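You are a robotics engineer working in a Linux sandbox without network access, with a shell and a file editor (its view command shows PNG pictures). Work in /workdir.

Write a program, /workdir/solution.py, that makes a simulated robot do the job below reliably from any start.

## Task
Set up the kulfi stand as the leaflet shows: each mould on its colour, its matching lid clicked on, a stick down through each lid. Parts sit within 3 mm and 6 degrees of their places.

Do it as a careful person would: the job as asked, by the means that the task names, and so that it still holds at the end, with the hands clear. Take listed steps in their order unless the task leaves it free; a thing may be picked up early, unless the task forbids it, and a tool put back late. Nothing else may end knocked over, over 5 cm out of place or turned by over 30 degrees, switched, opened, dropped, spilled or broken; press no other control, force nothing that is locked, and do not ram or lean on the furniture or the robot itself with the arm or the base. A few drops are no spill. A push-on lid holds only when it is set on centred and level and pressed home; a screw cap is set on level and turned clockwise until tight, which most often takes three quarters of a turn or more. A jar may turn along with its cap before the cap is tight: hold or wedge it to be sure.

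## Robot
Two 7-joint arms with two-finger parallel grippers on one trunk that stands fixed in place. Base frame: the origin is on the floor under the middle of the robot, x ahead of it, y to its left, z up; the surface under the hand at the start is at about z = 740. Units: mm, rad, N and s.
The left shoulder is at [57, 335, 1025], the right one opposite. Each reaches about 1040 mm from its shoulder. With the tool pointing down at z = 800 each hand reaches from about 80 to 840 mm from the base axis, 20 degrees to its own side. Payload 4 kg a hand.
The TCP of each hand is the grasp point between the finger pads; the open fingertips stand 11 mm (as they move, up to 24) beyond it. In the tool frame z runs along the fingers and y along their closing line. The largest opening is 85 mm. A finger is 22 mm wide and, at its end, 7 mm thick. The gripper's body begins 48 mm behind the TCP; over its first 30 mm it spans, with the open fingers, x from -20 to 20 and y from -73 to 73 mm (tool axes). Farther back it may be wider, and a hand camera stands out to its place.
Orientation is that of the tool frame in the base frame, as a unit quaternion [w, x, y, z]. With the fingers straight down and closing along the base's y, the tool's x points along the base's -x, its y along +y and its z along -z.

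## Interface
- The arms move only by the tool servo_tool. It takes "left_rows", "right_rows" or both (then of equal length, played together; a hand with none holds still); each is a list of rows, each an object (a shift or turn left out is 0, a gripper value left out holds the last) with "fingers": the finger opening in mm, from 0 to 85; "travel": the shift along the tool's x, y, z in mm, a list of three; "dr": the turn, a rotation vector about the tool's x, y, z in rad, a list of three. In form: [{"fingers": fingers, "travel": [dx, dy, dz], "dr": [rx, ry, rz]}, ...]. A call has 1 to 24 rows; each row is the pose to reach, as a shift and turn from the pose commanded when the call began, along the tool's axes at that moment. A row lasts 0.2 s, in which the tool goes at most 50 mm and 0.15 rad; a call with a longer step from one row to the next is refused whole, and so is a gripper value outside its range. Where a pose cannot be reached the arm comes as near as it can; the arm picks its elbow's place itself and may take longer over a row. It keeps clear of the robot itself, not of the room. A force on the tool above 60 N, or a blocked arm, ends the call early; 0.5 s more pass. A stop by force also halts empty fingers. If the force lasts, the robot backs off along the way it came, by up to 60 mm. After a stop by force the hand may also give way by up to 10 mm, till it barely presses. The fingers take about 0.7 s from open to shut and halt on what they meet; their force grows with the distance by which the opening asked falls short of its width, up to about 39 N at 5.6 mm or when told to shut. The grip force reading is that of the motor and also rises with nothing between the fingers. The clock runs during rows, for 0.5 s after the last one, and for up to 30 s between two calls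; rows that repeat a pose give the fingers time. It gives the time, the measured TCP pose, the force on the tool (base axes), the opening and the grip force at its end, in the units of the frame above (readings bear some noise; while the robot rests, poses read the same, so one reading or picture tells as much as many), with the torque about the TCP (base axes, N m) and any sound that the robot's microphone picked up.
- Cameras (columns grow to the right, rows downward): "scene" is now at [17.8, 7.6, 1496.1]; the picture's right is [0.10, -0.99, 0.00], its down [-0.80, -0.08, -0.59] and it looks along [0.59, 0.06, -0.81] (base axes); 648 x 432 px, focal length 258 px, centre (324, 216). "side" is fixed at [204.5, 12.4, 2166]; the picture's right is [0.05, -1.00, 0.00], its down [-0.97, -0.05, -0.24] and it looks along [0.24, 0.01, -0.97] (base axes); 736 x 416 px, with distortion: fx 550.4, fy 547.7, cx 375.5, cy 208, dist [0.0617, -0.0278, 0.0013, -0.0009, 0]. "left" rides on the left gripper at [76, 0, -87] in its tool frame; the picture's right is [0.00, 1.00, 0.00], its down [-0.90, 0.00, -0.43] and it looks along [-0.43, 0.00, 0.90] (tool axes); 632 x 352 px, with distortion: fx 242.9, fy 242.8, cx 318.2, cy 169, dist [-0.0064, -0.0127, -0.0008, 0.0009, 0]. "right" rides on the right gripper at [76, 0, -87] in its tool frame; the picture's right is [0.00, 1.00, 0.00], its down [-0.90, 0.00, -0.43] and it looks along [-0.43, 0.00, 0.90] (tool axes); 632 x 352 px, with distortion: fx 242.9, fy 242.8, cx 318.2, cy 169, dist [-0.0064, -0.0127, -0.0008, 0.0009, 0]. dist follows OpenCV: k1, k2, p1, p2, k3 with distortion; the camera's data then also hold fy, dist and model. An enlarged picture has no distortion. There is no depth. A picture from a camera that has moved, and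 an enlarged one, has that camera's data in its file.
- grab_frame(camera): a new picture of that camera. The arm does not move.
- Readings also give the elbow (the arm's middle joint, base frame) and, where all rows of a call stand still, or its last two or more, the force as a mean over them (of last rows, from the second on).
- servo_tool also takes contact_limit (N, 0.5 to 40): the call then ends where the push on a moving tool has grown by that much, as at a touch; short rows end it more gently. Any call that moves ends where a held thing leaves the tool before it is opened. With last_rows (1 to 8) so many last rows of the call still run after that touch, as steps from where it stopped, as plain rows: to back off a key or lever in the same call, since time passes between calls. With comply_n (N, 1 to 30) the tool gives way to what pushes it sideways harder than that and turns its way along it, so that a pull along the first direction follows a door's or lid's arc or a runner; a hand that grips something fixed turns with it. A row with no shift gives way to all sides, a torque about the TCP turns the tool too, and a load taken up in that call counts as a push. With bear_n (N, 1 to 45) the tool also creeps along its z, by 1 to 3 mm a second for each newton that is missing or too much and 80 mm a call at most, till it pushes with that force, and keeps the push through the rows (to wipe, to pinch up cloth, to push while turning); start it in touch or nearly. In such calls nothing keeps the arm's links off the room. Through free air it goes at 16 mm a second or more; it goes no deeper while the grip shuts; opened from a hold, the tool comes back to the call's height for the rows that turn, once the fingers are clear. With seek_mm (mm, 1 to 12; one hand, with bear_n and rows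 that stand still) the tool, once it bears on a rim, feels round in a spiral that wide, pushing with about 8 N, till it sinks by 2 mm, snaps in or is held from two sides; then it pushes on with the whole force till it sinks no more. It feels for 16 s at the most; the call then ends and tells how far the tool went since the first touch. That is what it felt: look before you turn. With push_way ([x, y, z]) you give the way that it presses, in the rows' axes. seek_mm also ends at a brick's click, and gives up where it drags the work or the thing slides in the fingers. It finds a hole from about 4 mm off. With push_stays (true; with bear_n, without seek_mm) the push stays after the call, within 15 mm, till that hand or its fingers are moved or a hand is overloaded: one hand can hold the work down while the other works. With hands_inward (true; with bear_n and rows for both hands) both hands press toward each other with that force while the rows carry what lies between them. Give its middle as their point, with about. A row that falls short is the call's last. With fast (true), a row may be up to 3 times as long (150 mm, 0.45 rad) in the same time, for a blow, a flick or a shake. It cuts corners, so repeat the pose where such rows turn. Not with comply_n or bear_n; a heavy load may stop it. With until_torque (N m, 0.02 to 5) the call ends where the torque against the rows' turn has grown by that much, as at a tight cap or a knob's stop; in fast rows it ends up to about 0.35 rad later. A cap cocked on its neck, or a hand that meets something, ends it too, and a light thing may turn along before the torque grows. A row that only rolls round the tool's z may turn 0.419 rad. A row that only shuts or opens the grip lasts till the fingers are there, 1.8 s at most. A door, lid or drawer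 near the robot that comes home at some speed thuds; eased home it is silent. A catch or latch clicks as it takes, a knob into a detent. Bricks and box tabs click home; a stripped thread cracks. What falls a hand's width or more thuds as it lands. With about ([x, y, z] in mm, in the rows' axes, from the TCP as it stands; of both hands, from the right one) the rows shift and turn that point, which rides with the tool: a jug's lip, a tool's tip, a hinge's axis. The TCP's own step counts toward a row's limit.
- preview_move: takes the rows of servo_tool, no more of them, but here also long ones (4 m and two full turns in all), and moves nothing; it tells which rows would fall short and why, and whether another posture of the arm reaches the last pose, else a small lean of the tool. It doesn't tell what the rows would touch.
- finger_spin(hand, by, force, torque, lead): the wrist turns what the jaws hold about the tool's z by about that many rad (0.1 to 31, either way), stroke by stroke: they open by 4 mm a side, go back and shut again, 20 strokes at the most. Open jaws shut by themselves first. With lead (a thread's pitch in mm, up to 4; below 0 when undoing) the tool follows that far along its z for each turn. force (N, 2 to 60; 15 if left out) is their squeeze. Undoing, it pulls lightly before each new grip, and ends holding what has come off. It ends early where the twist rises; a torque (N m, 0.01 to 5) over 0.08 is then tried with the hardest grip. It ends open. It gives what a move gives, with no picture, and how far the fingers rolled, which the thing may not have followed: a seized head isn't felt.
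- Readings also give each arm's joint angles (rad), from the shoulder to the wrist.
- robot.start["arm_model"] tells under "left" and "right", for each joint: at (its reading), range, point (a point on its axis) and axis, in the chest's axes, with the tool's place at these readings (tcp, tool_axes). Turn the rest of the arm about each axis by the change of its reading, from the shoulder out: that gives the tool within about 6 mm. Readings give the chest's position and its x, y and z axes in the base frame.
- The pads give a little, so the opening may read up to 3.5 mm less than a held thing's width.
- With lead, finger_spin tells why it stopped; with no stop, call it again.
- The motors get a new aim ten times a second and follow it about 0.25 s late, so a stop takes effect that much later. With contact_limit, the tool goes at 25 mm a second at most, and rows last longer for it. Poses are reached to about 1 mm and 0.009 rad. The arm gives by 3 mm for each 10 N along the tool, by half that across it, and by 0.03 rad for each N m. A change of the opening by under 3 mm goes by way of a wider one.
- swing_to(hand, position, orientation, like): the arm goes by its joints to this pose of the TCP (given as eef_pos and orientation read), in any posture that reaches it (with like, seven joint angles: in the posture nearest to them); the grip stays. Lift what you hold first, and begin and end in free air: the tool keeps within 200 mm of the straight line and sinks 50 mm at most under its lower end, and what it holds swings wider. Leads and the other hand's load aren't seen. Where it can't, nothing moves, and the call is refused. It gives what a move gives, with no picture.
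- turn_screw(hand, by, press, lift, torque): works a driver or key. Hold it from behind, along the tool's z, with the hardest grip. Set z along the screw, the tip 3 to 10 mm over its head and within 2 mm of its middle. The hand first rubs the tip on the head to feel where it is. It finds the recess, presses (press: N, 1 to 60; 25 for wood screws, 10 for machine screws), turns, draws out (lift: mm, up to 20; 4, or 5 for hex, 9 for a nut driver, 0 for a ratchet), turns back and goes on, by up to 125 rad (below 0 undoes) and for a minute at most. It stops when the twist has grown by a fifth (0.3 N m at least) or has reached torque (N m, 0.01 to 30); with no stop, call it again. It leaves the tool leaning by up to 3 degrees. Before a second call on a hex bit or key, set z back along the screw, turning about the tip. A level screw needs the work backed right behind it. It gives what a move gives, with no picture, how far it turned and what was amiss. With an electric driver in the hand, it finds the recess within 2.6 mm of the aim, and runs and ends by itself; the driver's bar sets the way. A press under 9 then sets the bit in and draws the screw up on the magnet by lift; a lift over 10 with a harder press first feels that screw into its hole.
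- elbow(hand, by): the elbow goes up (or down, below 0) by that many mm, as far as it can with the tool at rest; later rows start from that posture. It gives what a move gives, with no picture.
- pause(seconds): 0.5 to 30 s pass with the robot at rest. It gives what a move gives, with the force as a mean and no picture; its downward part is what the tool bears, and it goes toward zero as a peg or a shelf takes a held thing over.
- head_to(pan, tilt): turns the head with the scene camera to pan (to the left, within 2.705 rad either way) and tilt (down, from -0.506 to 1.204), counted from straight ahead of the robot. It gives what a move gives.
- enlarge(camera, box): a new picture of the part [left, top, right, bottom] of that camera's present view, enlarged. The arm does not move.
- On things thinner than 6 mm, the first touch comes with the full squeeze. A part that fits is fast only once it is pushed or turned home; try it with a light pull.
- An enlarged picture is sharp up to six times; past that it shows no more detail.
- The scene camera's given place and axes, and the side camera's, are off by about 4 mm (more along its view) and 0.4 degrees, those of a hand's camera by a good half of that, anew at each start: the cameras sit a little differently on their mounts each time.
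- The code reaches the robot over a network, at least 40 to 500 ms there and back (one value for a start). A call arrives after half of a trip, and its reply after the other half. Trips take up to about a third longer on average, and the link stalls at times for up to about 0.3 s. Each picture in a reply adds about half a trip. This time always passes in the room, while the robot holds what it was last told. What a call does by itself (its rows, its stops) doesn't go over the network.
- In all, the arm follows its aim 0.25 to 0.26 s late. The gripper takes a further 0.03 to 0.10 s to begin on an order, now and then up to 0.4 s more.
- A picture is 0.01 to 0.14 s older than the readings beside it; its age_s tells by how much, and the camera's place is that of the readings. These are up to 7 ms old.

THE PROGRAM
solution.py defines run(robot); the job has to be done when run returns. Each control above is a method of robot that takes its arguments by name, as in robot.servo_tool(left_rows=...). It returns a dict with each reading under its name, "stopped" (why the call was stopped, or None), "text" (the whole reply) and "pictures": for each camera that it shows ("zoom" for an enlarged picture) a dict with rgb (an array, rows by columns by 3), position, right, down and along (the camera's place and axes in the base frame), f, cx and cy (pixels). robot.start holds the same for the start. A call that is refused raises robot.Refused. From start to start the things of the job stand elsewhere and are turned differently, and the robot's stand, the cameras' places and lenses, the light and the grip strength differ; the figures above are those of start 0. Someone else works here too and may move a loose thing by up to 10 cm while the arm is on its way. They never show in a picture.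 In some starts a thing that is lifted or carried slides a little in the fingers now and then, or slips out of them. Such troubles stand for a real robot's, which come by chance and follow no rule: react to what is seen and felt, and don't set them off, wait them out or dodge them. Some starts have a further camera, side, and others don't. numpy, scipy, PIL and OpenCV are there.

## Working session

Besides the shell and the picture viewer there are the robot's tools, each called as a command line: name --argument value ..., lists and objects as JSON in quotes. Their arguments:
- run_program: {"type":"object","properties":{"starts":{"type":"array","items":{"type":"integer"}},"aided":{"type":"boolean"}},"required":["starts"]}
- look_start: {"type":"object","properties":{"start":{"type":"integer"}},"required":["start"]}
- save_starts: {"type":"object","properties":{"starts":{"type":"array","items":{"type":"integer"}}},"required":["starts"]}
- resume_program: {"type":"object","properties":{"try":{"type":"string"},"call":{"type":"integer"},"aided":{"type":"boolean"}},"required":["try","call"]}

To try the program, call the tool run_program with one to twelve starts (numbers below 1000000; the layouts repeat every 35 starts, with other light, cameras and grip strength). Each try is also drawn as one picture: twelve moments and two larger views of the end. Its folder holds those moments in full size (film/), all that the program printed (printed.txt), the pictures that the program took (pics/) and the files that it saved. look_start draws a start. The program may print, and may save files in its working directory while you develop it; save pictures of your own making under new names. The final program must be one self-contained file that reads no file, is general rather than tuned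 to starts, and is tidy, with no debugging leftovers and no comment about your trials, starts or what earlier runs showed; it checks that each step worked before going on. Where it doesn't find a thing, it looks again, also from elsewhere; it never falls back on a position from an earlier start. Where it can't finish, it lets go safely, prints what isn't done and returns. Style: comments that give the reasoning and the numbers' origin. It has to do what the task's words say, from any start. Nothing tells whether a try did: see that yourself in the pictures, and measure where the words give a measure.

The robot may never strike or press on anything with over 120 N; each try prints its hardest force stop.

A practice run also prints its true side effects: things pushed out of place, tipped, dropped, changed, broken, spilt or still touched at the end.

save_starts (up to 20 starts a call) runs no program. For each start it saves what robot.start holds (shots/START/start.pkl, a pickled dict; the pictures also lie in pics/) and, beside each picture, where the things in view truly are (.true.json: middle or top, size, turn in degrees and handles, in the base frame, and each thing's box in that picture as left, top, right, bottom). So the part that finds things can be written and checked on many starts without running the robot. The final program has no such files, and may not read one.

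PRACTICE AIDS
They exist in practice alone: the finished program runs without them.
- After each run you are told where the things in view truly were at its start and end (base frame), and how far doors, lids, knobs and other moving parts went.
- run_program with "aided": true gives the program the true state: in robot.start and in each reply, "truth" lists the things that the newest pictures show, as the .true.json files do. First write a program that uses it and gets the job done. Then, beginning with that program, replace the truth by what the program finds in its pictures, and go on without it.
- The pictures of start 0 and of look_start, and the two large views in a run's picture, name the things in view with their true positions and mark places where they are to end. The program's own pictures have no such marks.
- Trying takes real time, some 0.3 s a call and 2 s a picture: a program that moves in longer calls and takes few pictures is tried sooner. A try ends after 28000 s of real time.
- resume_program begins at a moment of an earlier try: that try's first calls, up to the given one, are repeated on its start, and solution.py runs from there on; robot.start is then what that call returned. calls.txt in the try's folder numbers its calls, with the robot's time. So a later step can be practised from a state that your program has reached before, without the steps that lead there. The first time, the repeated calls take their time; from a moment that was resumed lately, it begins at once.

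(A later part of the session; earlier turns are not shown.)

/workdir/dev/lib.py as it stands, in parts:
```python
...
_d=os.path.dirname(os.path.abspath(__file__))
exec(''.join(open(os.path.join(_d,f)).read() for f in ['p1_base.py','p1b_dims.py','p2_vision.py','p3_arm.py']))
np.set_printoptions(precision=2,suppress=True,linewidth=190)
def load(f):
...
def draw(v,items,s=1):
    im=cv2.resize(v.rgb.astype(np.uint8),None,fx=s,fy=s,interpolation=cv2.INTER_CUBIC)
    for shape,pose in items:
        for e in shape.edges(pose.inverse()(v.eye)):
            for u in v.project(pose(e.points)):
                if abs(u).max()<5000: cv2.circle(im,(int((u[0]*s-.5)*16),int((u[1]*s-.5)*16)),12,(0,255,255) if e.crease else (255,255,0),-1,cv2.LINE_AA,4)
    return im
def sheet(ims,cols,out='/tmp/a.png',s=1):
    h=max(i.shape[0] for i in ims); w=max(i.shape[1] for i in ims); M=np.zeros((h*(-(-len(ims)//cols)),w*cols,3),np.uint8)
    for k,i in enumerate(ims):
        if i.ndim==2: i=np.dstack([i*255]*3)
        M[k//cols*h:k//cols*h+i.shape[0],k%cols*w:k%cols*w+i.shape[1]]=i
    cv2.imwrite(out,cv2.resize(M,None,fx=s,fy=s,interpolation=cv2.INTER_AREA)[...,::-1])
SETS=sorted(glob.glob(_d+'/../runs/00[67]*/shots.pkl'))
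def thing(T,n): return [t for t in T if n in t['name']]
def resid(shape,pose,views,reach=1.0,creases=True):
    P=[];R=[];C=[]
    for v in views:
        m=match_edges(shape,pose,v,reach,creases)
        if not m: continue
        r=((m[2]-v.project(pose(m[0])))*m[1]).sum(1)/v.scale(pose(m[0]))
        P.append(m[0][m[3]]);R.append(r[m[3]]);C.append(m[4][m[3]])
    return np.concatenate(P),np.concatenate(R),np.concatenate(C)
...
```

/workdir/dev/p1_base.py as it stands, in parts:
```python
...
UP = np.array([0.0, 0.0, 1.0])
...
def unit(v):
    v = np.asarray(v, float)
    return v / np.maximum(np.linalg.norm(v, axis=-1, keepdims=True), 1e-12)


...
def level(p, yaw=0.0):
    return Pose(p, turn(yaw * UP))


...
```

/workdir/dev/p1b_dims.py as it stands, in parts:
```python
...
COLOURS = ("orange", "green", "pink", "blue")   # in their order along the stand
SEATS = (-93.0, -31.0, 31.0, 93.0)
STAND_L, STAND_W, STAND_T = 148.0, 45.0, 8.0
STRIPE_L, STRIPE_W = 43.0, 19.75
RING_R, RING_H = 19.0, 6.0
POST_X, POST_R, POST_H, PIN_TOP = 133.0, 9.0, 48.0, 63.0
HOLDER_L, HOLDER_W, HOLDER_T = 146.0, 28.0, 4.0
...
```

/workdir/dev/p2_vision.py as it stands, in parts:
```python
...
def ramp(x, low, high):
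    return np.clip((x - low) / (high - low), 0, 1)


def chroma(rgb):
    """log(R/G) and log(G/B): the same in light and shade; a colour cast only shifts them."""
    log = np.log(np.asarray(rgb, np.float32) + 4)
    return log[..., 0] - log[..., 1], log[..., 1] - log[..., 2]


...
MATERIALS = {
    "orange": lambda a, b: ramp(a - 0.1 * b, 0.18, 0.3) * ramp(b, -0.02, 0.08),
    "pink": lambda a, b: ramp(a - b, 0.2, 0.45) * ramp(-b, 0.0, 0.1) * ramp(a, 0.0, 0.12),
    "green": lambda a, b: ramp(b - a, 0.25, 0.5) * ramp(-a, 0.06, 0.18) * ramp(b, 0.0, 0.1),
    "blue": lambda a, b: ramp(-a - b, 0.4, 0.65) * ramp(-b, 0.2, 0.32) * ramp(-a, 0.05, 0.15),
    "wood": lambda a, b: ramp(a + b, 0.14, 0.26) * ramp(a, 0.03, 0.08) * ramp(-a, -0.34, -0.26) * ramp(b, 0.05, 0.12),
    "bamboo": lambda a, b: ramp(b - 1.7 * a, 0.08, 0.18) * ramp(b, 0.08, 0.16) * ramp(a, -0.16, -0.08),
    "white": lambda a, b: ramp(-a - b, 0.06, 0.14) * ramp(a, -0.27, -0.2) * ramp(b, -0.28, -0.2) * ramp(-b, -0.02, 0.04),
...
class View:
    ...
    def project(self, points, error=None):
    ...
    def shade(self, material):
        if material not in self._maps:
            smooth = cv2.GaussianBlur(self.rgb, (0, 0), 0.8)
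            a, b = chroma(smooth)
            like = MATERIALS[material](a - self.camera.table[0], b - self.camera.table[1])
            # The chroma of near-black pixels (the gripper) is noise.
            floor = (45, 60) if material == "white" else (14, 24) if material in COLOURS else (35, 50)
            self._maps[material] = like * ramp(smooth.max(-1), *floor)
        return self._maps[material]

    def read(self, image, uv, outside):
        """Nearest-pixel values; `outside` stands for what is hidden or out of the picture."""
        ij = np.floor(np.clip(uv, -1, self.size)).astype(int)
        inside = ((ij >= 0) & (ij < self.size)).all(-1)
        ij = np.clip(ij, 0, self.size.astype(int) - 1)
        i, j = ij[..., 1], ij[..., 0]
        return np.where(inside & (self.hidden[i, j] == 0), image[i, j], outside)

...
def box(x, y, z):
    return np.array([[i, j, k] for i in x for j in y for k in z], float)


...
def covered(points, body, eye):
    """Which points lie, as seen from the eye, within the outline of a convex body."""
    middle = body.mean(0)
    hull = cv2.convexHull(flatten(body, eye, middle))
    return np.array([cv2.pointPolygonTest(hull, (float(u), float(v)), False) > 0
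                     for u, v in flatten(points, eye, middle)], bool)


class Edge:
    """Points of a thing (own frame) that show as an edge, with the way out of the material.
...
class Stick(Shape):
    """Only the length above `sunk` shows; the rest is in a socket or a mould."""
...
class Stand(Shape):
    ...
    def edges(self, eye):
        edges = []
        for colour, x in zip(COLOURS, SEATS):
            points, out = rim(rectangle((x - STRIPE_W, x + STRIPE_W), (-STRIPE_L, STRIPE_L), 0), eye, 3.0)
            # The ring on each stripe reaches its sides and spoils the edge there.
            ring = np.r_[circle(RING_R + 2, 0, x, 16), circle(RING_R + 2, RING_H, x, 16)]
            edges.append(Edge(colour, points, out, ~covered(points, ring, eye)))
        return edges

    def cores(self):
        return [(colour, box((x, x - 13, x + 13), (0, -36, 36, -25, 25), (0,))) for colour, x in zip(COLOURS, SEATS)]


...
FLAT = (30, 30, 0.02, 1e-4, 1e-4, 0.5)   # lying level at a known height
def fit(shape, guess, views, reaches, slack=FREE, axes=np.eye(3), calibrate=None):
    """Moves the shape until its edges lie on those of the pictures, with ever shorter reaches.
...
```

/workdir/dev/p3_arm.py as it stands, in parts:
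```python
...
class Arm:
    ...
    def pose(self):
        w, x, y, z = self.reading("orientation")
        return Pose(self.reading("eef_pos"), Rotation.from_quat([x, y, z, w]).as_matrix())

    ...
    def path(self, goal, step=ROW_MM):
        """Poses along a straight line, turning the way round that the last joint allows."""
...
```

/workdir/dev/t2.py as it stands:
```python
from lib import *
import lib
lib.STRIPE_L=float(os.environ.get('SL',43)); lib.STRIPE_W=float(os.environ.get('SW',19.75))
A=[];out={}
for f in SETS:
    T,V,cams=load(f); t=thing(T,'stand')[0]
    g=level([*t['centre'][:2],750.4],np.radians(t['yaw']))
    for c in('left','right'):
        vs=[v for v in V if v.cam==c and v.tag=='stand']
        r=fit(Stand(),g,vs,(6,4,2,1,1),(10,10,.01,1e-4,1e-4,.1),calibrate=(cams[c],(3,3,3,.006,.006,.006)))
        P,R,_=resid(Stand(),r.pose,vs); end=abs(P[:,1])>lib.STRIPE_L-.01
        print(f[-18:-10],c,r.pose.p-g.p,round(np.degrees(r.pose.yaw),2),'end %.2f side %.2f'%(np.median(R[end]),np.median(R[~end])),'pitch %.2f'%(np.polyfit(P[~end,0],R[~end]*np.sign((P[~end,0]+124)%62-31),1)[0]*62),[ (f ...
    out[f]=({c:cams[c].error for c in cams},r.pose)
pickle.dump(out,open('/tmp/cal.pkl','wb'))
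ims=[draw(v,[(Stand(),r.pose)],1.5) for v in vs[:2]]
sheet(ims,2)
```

run_program --starts '[0]' --aided true

```text
start 0: the program ran to its end; ended at 69 s after 54 calls; force stops 0; side effects: none; picture: runs/011_start0/film.png
truly, at the start (base frame, mm): kulfi stand middle [451.0, 3.0, 775.0], turned 174.0 degrees; white mould holder middle [624.0, 367.0, 754.0], turned 12.0 degrees; orange kulfi mould middle [713.0, 51.0, 782.0], turned 173.0 degrees; bamboo stick middle [532.0, 249.0, 817.0], turned -78.0 degrees; green kulfi mould middle [645.0, -367.0, 782.0], turned 161.0 degrees; bamboo stick middle [606.0, 265.0, 817.0], turned -78.0 degrees; pink kulfi mould middle [490.0, -129.0, 782.0], turned -41.0 degrees; bamboo stick middle [681.0, 280.0, 817.0], turned -78.0 degrees; blue kulfi mould middle [580.0, -166.0, 792.0], turned 9.0 degrees; bamboo stick middle [755.0, 296.0, 817.0], turned -78.0 degrees; orange mould lid middle [823.0, -264.0, 750.0], turned -80.0 degrees; green mould lid middle [441.0, -207.0, 759.0], turned -118.0 degrees; pink mould lid middle [708.0, -262.0, 760.0], turned 71.0 degrees; blue mould lid middle [420.0, -294.0, 750.0], turned 46.0 degrees; kulfi parts board middle [633.0, 323.0, 759.0], turned -78.0 degrees; kulfi parts board middle [607.0, -250.0, 749.0], turned -83.0 degrees
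truly, at the end (base frame, mm): kulfi stand middle [451.0, 3.0, 775.0], turned 174.0 degrees; white mould holder middle [624.0, 367.0, 754.0], turned 12.0 degrees; orange kulfi mould middle [713.0, 51.0, 782.0], turned 173.0 degrees; bamboo stick middle [532.0, 249.0, 817.0], turned -78.0 degrees; green kulfi mould middle [645.0, -367.0, 782.0], turned 161.0 degrees; bamboo stick middle [606.0, 265.0, 817.0], turned -78.0 degrees; pink kulfi mould middle [490.0, -129.0, 782.0], turned -41.0 degrees; bamboo stick middle [681.0, 280.0, 817.0], turned -78.0 degrees; blue kulfi mould middle [580.0, -166.0, 792.0], turned 9.0 degrees; bamboo stick middle [755.0, 296.0, 817.0], turned -78.0 degrees; orange mould lid middle [823.0, -264.0, 750.0], turned -80.0 degrees; green mould lid middle [441.0, -207.0, 759.0], turned -118.0 degrees; pink mould lid middle [708.0, -262.0, 760.0], turned 71.0 degrees; blue mould lid middle [420.0, -294.0, 750.0], turned 46.0 degrees; kulfi parts board middle [633.0, 323.0, 759.0], turned -78.0 degrees; kulfi parts board middle [607.0, -250.0, 749.0], turned -83.0 degrees
 -0.8  0.7 | -1   2  16 | -6   0  -5   4   2  -6  18
dr -1 -0.1 -0.9  0.6 | -1   2  16 | -6   0  -5   4   2  -6  18
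dr -1 -0.1 -0.9  0.7 | -1   2  16 | -6   0  -5   4   2  -6  18
dr -1 -0.1 -0.8  0.7 | -1   2   6 | -6   0  -2   4   0  -6   9
travel 1 -0.1 -0.9  0.6 | -1   2   8 | -6   0  -4   4   0  -6  11
travel 1 -0.1 -0.9  0.6 | -1   2   8 | -6   0  -4   4   0  -6  11
travel 1  0.6 -1.7  0.6 | -1   2   8 | -6   2  -2   0   0  -4  11
travel 1  0.6 -1.6  0.6 | -1   2   8 | -6   2  -2   0   0  -4  11
travel 1  0.6 -1.7  0.6 | -1   2   8 | -6   2  -2   0   0  -4  11
travel 1  1.4 -0.6  0.4 | -1   2   8 | -4   4  -2  -1   0  -2  11
travel 1  2.0 -1.1  0.7 | -1   2   8 | -4   5  -2  -5   0   0  11
travel 1  1.9 -1.0  0.8 | -1   2   8 | -4   5  -2  -5   0  -2  11
travel 1  1.9 -1.0  0.8 | -1   2   8 | -4   5  -2  -5   0  -2  11
travel 1  1.9 -1.0  0.8 | -1   2   8 | -4   5  -2  -5   0  -2  11
travel -1  1.9 -1.0  0.8 | -1   2   8 | -4   5  -2  -5   0  -2  11
travel -1  1.9 -1.0  0.8 | -1   2   8 | -4   5  -2  -5   0  -2  11
travel -1  1.9 -1.0  0.8 | -1   2   8 | -4   5  -2  -5   0  -2  11
travel -1  1.3 -0.6  0.9 | -1   2   8 | -4   4  -2  -1   0  -4  11
travel -1  1.3 -0.7  0.9 | -1   2   8 | -4   4  -2  -1   0  -2  11
travel -1  0.6 -1.6  0.6 | -1   2   8 | -6   2  -2   2   0  -4  11
travel -1  0.6 -1.5  0.6 | -1   2   8 | -6   2  -2   2   0  -4  11
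travel 1  0.6 -1.3  2.0 | -1   2   8 | -6   4  -2   4   0  -7  11
travel 1  0.6 -1.4  4.0 | -1   2   8 | -6   5  -2   7   2 -13  11
travel 1  0.6 -1.6  4.9 | -1   2   8 | -6   5  -2   9   2 -14  11
travel 1  0.6 -1.4  7.3 | -1   2   8 | -6   7   0  12   2 -20   9
travel 1  0.5 -1.6  8.2 | -1   2   8 | -6   9   0  14   2 -23   9
travel 1  0.5 -1.5 10.4 | -1   2   8 | -6  11   0  18   2 -28   9
travel 1  0.5 -1.6 11.2 | -1   2   8 | -6  11   0  19   4 -32   9
travel 1  0.6 -1.6 12.4 | -1   2   8 | -6  12   0  21   4 -35   9
travel 1  0.7 -1.4 14.6 | -1   2   8 | -6  16   2  25   4 -39   7
travel 1  0.5 -1.2 15.4 | -1   2   8 | -4  16   2  26   4 -42   7
travel -1  0.5 -1.2 14.1 | -1   2   8 | -6  14   0  25   4 -39   7
travel -1  0.1 -1.2 12.8 | -1   2   8 | -6  12   0  23   4 -37   9
travel -1 -0.1 -1.6 11.0 | -1   2   8 | -6  11   0  21   2 -32   9
travel -1  0.0 -1.2  9.8 | -1   2   8 | -6   9   0  18   2 -28   9
travel -1  0.4 -1.3  8.5 | -1   2   8 | -6   9   0  16   2 -27   9
travel -1  0.1 -1.4  7.1 | -1   2   8 | -6   7   0  14   2 -21  11
travel -1  0.2 -1.4  5.6 | -1   2   8 | -6   5   0  11   0 -18  11
```

```bash
cd /workdir; head -19 runs/011_start0/printed.txt
```

```text
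[0.393, 0.649, -0.274, 1.307, 0.176, 1.21, -0.138]
dr 1 -0.2 -0.7 -0.4 | -1   2   0 | -4  -1  -2   2  -1  -4   2
dr 1 -0.1 -0.9  0.8 | -1   2   8 | -6   0  -4   4   0  -6  11
dr 1 -0.0 -0.8  0.6 | -1   2   8 | -6   0  -4   4   0  -6   9
dr 1 -0.0 -0.8  0.7 | -1   2   8 | -6   0  -4   4   0  -6   9
dr 1 -0.1 -0.9  0.6 | -1   2  16 | -7   0  -5   4   2  -6  18
dr 1 -0.0 -0.8  0.7 | -1   2  16 | -7   0  -5   4   2  -6  18
dr 1 -0.0 -0.8  0.6 | -1   2  16 | -7   0  -5   4   2  -6  18
dr 1 -0.1 -0.9  0.6 | -1   2  25 | -7   0  -7   4   4  -6  25
dr 1 -0.1 -0.9  0.6 | -1   2  25 | -7   0  -7   4   4  -6  25
dr 1 -0.0 -0.7  0.5 | -1   2  34 | -9   0  -9   4   4  -6  32
dr -1 -0.0 -0.8  0.7 | -1   2  25 | -7   2  -7   4   4  -6  25
dr -1 -0.1 -0.9  0.6 | -1   2  25 | -7   0  -7   4   4  -6  25
dr -1 -0.1 -0.9  0.7 | -1   2  25 | -7   0  -7   4   4  -6  25
dr -1 -0.1 -0.8  0.7 | -1   2  16 | -6   0  -5   4   2  -6  18
dr -1 -0.1 -0.9  0.6 | -1   2  16 | -6   0  -5   4   2  -6  18
dr -1 -0.1 -0.9  0.7 | -1   2  16 | -6   0  -5   4   2  -6  18
dr -1 -0.1 -0.8  0.7 | -1   2   6 | -6   0  -2   4   0  -6   9
travel 1 -0.1 -0.9  0.6 | -1   2   8 | -6   0  -4   4   0  -6  11
```

```bash
cd /workdir/dev
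cat > /tmp/v.py <<'E'
import sys; sys.path.insert(0,'/workdir/dev')
from lib import *
cal=pickle.load(open('/tmp/cal.pkl','rb'))
ims=[]
def crop(im): return im[:,140:492]
for f in SETS[:6]:
    T,V,cams=load(f)
    for c in cams: cams[c].error=cal[f][0][c]
    for v in V:
        if v.tag.startswith('blue'):
            t=thing(T,v.tag)[0]; k=v.tag.split()[-1]; sh=(Mould if k=='mould' else Lid)(v.tag.split()[0]); h=42.5 if k=='mould' else 10.5
            r=fit(sh,level(np.array(t['centre'])-[3,2,h]),[v],(8,5,3,1.5,.8,.6))
            ims+=[crop(draw(v,[(sh,r.pose)])),crop(v.shade('blue'))]
sheet(ims,6,s=.8)
E
python3 /tmp/v.py && echo ok
```

```text
ok
```

View /tmp/a.png

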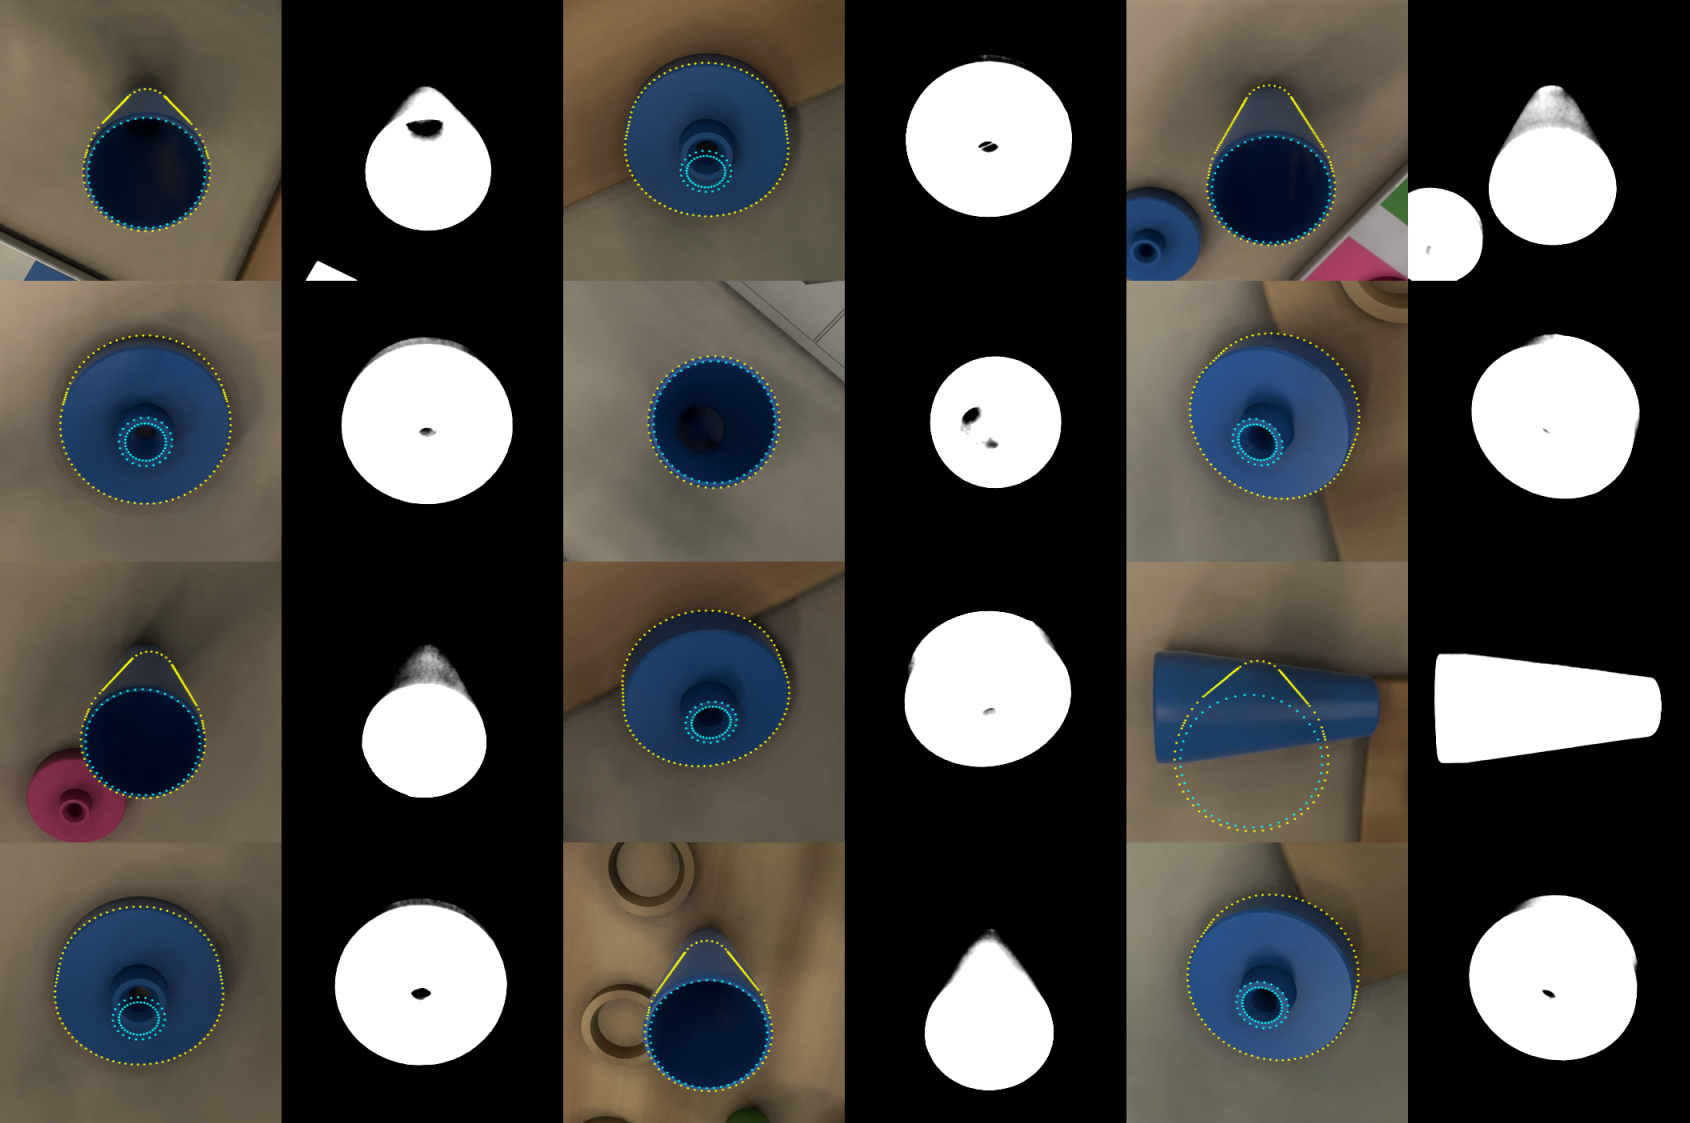

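```bash
cd /workdir/dev; cat > /tmp/v.py <<'E'
import sys; sys.path.insert(0,'/workdir/dev')
from lib import *
cal=pickle.load(open('/tmp/cal.pkl','rb'))
def line(v,u0,u1,n=14):
    sm=cv2.GaussianBlur(v.rgb,(0,0),.8); a,b=chroma(sm); a=a-v.camera.table[0]; b=b-v.camera.table[1]
    print(' '.join('%d(%.2f,%.2f)'%(sm[int(u[1]),int(u[0])].max(),a[int(u[1]),int(u[0])],b[int(u[1]),int(u[0])]) for u in np.linspace(u0,u1,n)))
for f in SETS[:6]:
    T,V,cams=load(f)
    for c in cams: cams[c].error=cal[f][0][c]
    for v in V:
        if v.tag.startswith('blue'):
            t=thing(T,v.tag)[0]
            if t['tilt']>0: continue
            P=np.array([*t['centre'][:2],t['foot_top_z'][0]]); d=unit((v.eye-P)*[1,1,0])
            if 'lid' in v.tag: line(v,v.project(P+29*d),v.project(P+22*d+12*UP),9)
            else: line(v,v.project(P+17*d),v.project(P+20*d+50*UP),9)
T,V,cams=load('/workdir/runs/009_start0/shots.pkl')
v=V[30]; print('in hand'); line(v,[313,135],[313,190],10); line(v,[245,230],[200,230],10); line(v,[50,330],[200,300],6)
E
python3 /tmp/v.py
```

```text
55(-0.02,-0.01) 51(0.00,-0.04) 45(0.01,-0.03) 44(0.02,-0.01) 41(-0.03,-0.03) 37(-0.17,-0.25) 53(-0.25,-0.32) 59(-0.26,-0.34) 64(-0.27,-0.38)
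88(0.14,0.13) 83(0.15,0.14) 74(0.15,0.13) 65(0.12,0.01) 35(-0.11,-0.36) 42(-0.10,-0.33) 84(-0.79,-0.69) 107(-0.61,-0.65) 106(-0.59,-0.67)
68(-0.01,-0.02) 58(0.00,-0.03) 45(-0.03,-0.13) 49(-0.24,-0.38) 62(-0.24,-0.36) 67(-0.21,-0.37) 71(-0.24,-0.36) 74(-0.25,-0.36) 75(-0.24,-0.37)
94(-0.01,-0.00) 79(0.00,-0.00) 73(0.02,-0.02) 38(-0.15,-0.29) 55(-0.21,-0.33) 77(-0.45,-0.53) 103(-0.71,-0.65) 109(-0.74,-0.66) 108(-0.70,-0.68)
62(-1.29,-0.80) 62(-1.31,-0.81) 64(-1.29,-0.82) 64(-1.25,-0.83) 64(-1.26,-0.82) 64(-1.29,-0.81) 65(-1.34,-0.80) 65(-1.39,-0.81) 72(-1.11,-0.79)
42(-0.06,0.02) 37(-0.07,0.00) 31(-0.02,0.02) 25(-0.09,-0.06) 29(-0.21,-0.27) 41(-0.24,-0.29) 44(-0.23,-0.29) 50(-0.23,-0.33) 52(-0.23,-0.34)
99(0.00,-0.01) 88(0.01,-0.01) 82(0.00,-0.01) 30(-0.10,-0.25) 45(-0.17,-0.30) 72(-0.46,-0.53) 102(-0.71,-0.66) 106(-0.67,-0.67) 104(-0.68,-0.67)
70(0.16,0.16) 63(0.18,0.18) 56(0.18,0.21) 38(0.01,-0.27) 55(-0.11,-0.36) 64(-0.14,-0.36) 68(-0.14,-0.39) 75(-0.20,-0.45) 79(-0.24,-0.47)
in hand
32(-1.20,-1.02) 30(-1.05,-1.05) 48(-0.57,-0.65) 61(-0.46,-0.56) 60(-0.44,-0.56) 64(-0.75,-0.63) 66(-0.67,-0.64) 62(-0.65,-0.63) 61(-0.65,-0.64) 55(-0.80,-0.67)
37(-0.61,-0.65) 25(-1.06,-0.81) 12(-0.54,-0.65) 19(-0.34,-0.45) 21(-0.26,-0.35) 27(-0.00,-0.02) 60(-0.03,-0.06) 61(-0.02,-0.07) 62(-0.02,-0.05) 42(-0.01,-0.05)
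20(0.05,-0.06) 16(0.01,-0.05) 10(0.04,-0.02) 22(-0.04,0.00) 17(-0.04,-0.01) 25(-0.03,-0.05)
```

```bash
cd /workdir/dev; python3 - <<'E'
import re
s=open('p2_vision.py').read()
s=s.replace('''"blue": lambda a, b: ramp(-a - b, 0.4, 0.65) * ramp(-b, 0.2, 0.32) * ramp(-a, 0.05, 0.15),''','''"blue": lambda a, b: ramp(-a - b, 0.2, 0.38) * ramp(-b, 0.14, 0.26) * ramp(-a, -0.06, 0.04),''')
s=s.replace('''ramp(b - 1.7 * a, 0.08, 0.18) * ramp(b, 0.08, 0.16) * ramp(a, -0.16, -0.08)''','''ramp(b - 1.7 * a, 0.02, 0.09) * ramp(b, 0.06, 0.14) * ramp(a, -0.16, -0.08)''')
s=s.replace('''            like = MATERIALS[material](a - self.camera.table[0], b - self.camera.table[1])
''','''            a, b = a - self.camera.table[0], b - self.camera.table[1]
            like = MATERIALS[material.split()[-1]](a, b)
            if material.startswith("deep"):   # tells paint from steel that mirrors it
                like = like * ramp(np.hypot(a, b), 0.3, 0.5)
''')
s=s.replace('''(14, 24) if material in COLOURS else (35, 50)''','''(35, 50) if material in ("wood", "bamboo") else (14, 24)''')
s=s.replace('edges.append(Edge(colour, points, out, ~covered(points, ring, eye)))','edges.append(Edge("deep " + colour, points, out, ~covered(points, ring, eye)))')
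s=s.replace('return [(colour, box((x, x - 13, x + 13), (0, -36, 36, -25, 25), (0,))) for colour, x in zip(COLOURS, SEATS)]','return [("deep " + colour, box((x, x - 13, x + 13), (0, -36, 36, -25, 25), (0,)))\n                for colour, x in zip(COLOURS, SEATS)]')
open('p2_vision.py','w').write(s)
s=open('p1b_dims.py').read()
s=s.replace('148.0, 45.0, 8.0','148.0, 45.0, 10.7').replace('RING_R, RING_H = 19.0, 6.0','RING_R, RING_H = 19.0, 4.0').replace('133.0, 9.0, 48.0, 63.0','133.0, 8.0, 46.3, 60.3')
open('p1b_dims.py','w').write(s)
E
sed -i 's/750\.4/750.7/' t2.py; python3 t2.py | cut -c1-150; python3 t4.py
```

```text
6_start1 left [-0.85  0.97  0.  ] -90.02 end 0.00 side 0.05 pitch 0.02 [array([-0.22,  0.  ]), array([-0.04,  0.01]), array([ 0.04, -0.01])]
6_start1 right [-0.15  0.49  0.  ] -90.01 end -0.06 side 0.08 pitch 0.00 [array([ 0.02, -0.03]), array([0.07, 0.03]), array([-0.08, -0.  ])]
_start10 left [-1.25  0.74 -0.  ] -90.17 end 0.16 side 0.17 pitch -0.05 [array([-0.04, -0.02]), array([-0.01,  0.03]), array([ 0.02, -0.02])]
_start10 right [-0.58  0.11  0.  ] -90.05 end -0.21 side -0.02 pitch 0.03 [array([ 0.12, -0.06]), array([0.14, 0.07]), array([-0.21, -0.01])]
_start13 left [0.02 0.89 0.  ] -89.8 end 0.13 side 0.10 pitch -0.01 [array([0.01, 0.04]), array([ 0.22, -0.03]), array([-0.08, -0.01])]
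_start13 right [-0.47  0.24  0.  ] -90.03 end 0.01 side 0.03 pitch 0.01 [array([ 0.34, -0.04]), array([0.74, 0.04]), array([-0.11, -0.01])]
_start17 left [-0.53 -0.67 -0.  ] -90.31 end 0.14 side 0.15 pitch -0.05 [array([-0.05, -0.01]), array([0.01, 0.03]), array([ 0.12, -0.01])]
_start17 right [0.23 0.01 0.  ] -90.05 end -0.10 side 0.09 pitch 0.01 [array([ 0.06, -0.08]), array([0.19, 0.09]), array([-0.26, -0.01])]
7_start4 left [ 0.68  0.89 -0.  ] -89.58 end -0.06 side 0.04 pitch 0.03 [array([0.39, 0.02]), array([-0.38, -0.05]), array([-0.08,  0.03])]
7_start4 right [-0.14  1.07  0.  ] -90.16 end 0.01 side 0.02 pitch 0.01 [array([-0.26, -0.05]), array([0.56, 0.04]), array([-0.12,  0.  ])]
7_start5 left [1.04 0.21 0.  ] 3.52 end -0.02 side 0.07 pitch 0.00 [array([-0.01,  0.15]), array([ 0.01, -0.  ]), array([-0.02, -0.06])]
7_start5 right [ 0.38  0.91 -0.  ] 4.03 end 0.19 side 0.05 pitch -0.02 [array([0.03, 0.05]), array([-0.06,  0.23]), array([ 0.01, -0.12])]
7_start9 left [0.89 0.08 0.  ] -89.57 end -0.16 side 0.05 pitch 0.02 [array([0.33, 0.03]), array([-0.37, -0.04]), array([-0.1 ,  0.02])]
7_start9 right [0.71 0.41 0.  ] -90.0 end -0.13 side 0.04 pitch 0.01 [array([ 0.35, -0.06]), array([0.08, 0.1 ]), array([-0.35, -0.04])]
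_start13 blue mould lid 19 [-0.34  0.46 -0.36 -0.   10.71  0.99  1.  ]
_start17 blue mould lid 16 [-0.77 -0.59 -0.15 -0.09  9.75  0.99  1.  ]
7_start5 orange mould lid 18 [-0.42  0.64 -0.74  0.58 10.31  1.    1.  ]
7_start5 blue mould lid 14 [-0.27  0.23 -0.24 -0.05  6.57  0.98  1.  ]
7_start9 blue kulfi mould 0 [ 1.26 -2.12 -0.79  4.49 -1.16  0.85  1.  ]
7_start9 orange mould lid 23 [-0.19  0.71 -0.17  0.5  14.2   1.    1.  ]
7_start9 green mould lid 22 [ -0.63  -0.01   1.11 -14.15  13.71   1.     1.  ]
mould 26 [-0.14 -0.25 -0.93  0.54 -1.35  0.92  0.98] [0.63 0.58 0.62 0.8  0.52 0.05 0.04] [0.81 0.81]
lid 22 [-0.29  0.38  0.6   0.19  0.1   0.98  1.  ] [0.4  0.38 0.48 0.1  0.48 0.02 0.  ] [0.9 1. ]
holder 21 [ 0.14  0.57 -0.55  4.    0.05  0.68  1.  ] [0.78 0.95 0.66 5.28 0.31 0.1  0.  ] [0.49 1.  ]
stick 14 [ 0.15 -0.11  0.5   0.22  0.    0.93  0.86] [0.52 3.3  0.04 0.12 0.   0.08 0.17] [0.74 0.37]
```

```bash
cd /workdir/dev; cat > /tmp/v.py <<'E'
from lib import *
cal=pickle.load(open('/tmp/cal.pkl','rb'))
A={'mould':[],'lid':[]};ims=[]
for f in SETS:
    T,V,cams=load(f)
    for c in cams: cams[c].error=cal[f][0][c]
    for v in V:
        if v.tag.endswith('mould') or v.tag.endswith('lid'):
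            t=thing(T,v.tag)[0]; k=v.tag.split()[-1]; sh=(Mould if k=='mould' else Lid)(v.tag.split()[0])
            if t['tilt']>0: continue
            r=fit(sh,level([*t['centre'][:2],t['foot_top_z'][0]]),[v],(3,1.5,.8,.6),FLAT)
            P,R,C=resid(sh,r.pose,[v]); A[k].append(np.c_[P[:,2],np.hypot(P[:,0],P[:,1]),R,C])
        if v.tag=='stick':
            t=min(thing(T,'stick'),key=lambda t:np.linalg.norm(v.project(t['centre'])-v.size/2)); sh=Stick(28)
            r=fit(sh,level(np.array(t['centre'])-[2,2,67]),[v],(6,3,1.5,.8,.6),(9,9,.3,.01,.01,.1))
            e=r.pose([0,0,67.5])-t['centre']; print(e,r.support,r.fill)
            if np.hypot(*e[:2])>1.5 or r.fill<.7: ims+=[draw(v,[(sh,r.pose)]),v.shade('bamboo')]
for k in A:
    a=np.concatenate(A[k]); key=np.c_[np.where((a[:,0]>1)&(a[:,0]<74)&(k=='mould'),np.ceil(a[:,0]/25)*25-1,a[:,0].round()),a[:,3],np.where(a[:,3]>0,a[:,1].round(),0)]
    for u in np.unique(key,axis=0):
        m=(key==u).all(1)
        if m.sum()>25: print(k,u,m.sum(),np.percentile(a[m,2],[25,50,75]))
sheet(ims[:12],4,s=.7)
E
cp /tmp/v.py t5.py; python3 t5.py
```

```text
[-0.93 -1.07  0.56] 0.958904109589041 0.9906322
[-0.18 -0.68  0.51] 0.958904109589041 0.9193769
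[-0.55 -0.14  0.46] 0.7534246575342466 0.73749167
[-0.32 -0.5   0.45] 0.9383561643835616 0.8304558
[ 0.36 -1.22  0.53] 0.9041095890410958 0.8773935
[ 0.7  -0.9   0.55] 0.9657534246575342 0.83835655
[-0.2  -1.53  0.48] 0.958904109589041 1.0
[ 0.08 -1.42  0.47] 1.0 0.97683614
[ 0.31 -0.87  0.5 ] 0.952054794520548 0.9739611
[ 0.86 -0.45  0.49] 0.9863013698630136 0.9945029
[ 0.6  11.59  0.5 ] 0.7397260273972602 0.36941737
[ 0.18 -0.45  0.52] 0.9657534246575342 0.66042626
[ 0.2  -2.44  0.58] 0.9931972789115646 1.0
[ 0.95 -1.52  0.47] 0.9931506849315068 0.9276202
mould [0. 0. 0.] 206 [-0.68 -0.19 -0.04]
mould [24.  0.  0.] 452 [-0.16 -0.04  0.07]
mould [49.  0.  0.] 493 [-0.25 -0.05  0.05]
mould [74.  0.  0.] 595 [-0.35 -0.21 -0.11]
mould [84.  0.  0.] 840 [-0.24 -0.16 -0.08]
mould [85.  1. 20.] 1274 [-0.22 -0.16 -0.09]
lid [0. 0. 0.] 609 [-0.15 -0.03  0.03]
lid [11.  0.  0.] 1143 [-0.04  0.    0.05]
lid [21.  1.  6.] 791 [-0.06 -0.02 -0.  ]
lid [21.  1.  7.] 484 [-0.    0.02  0.06]
```

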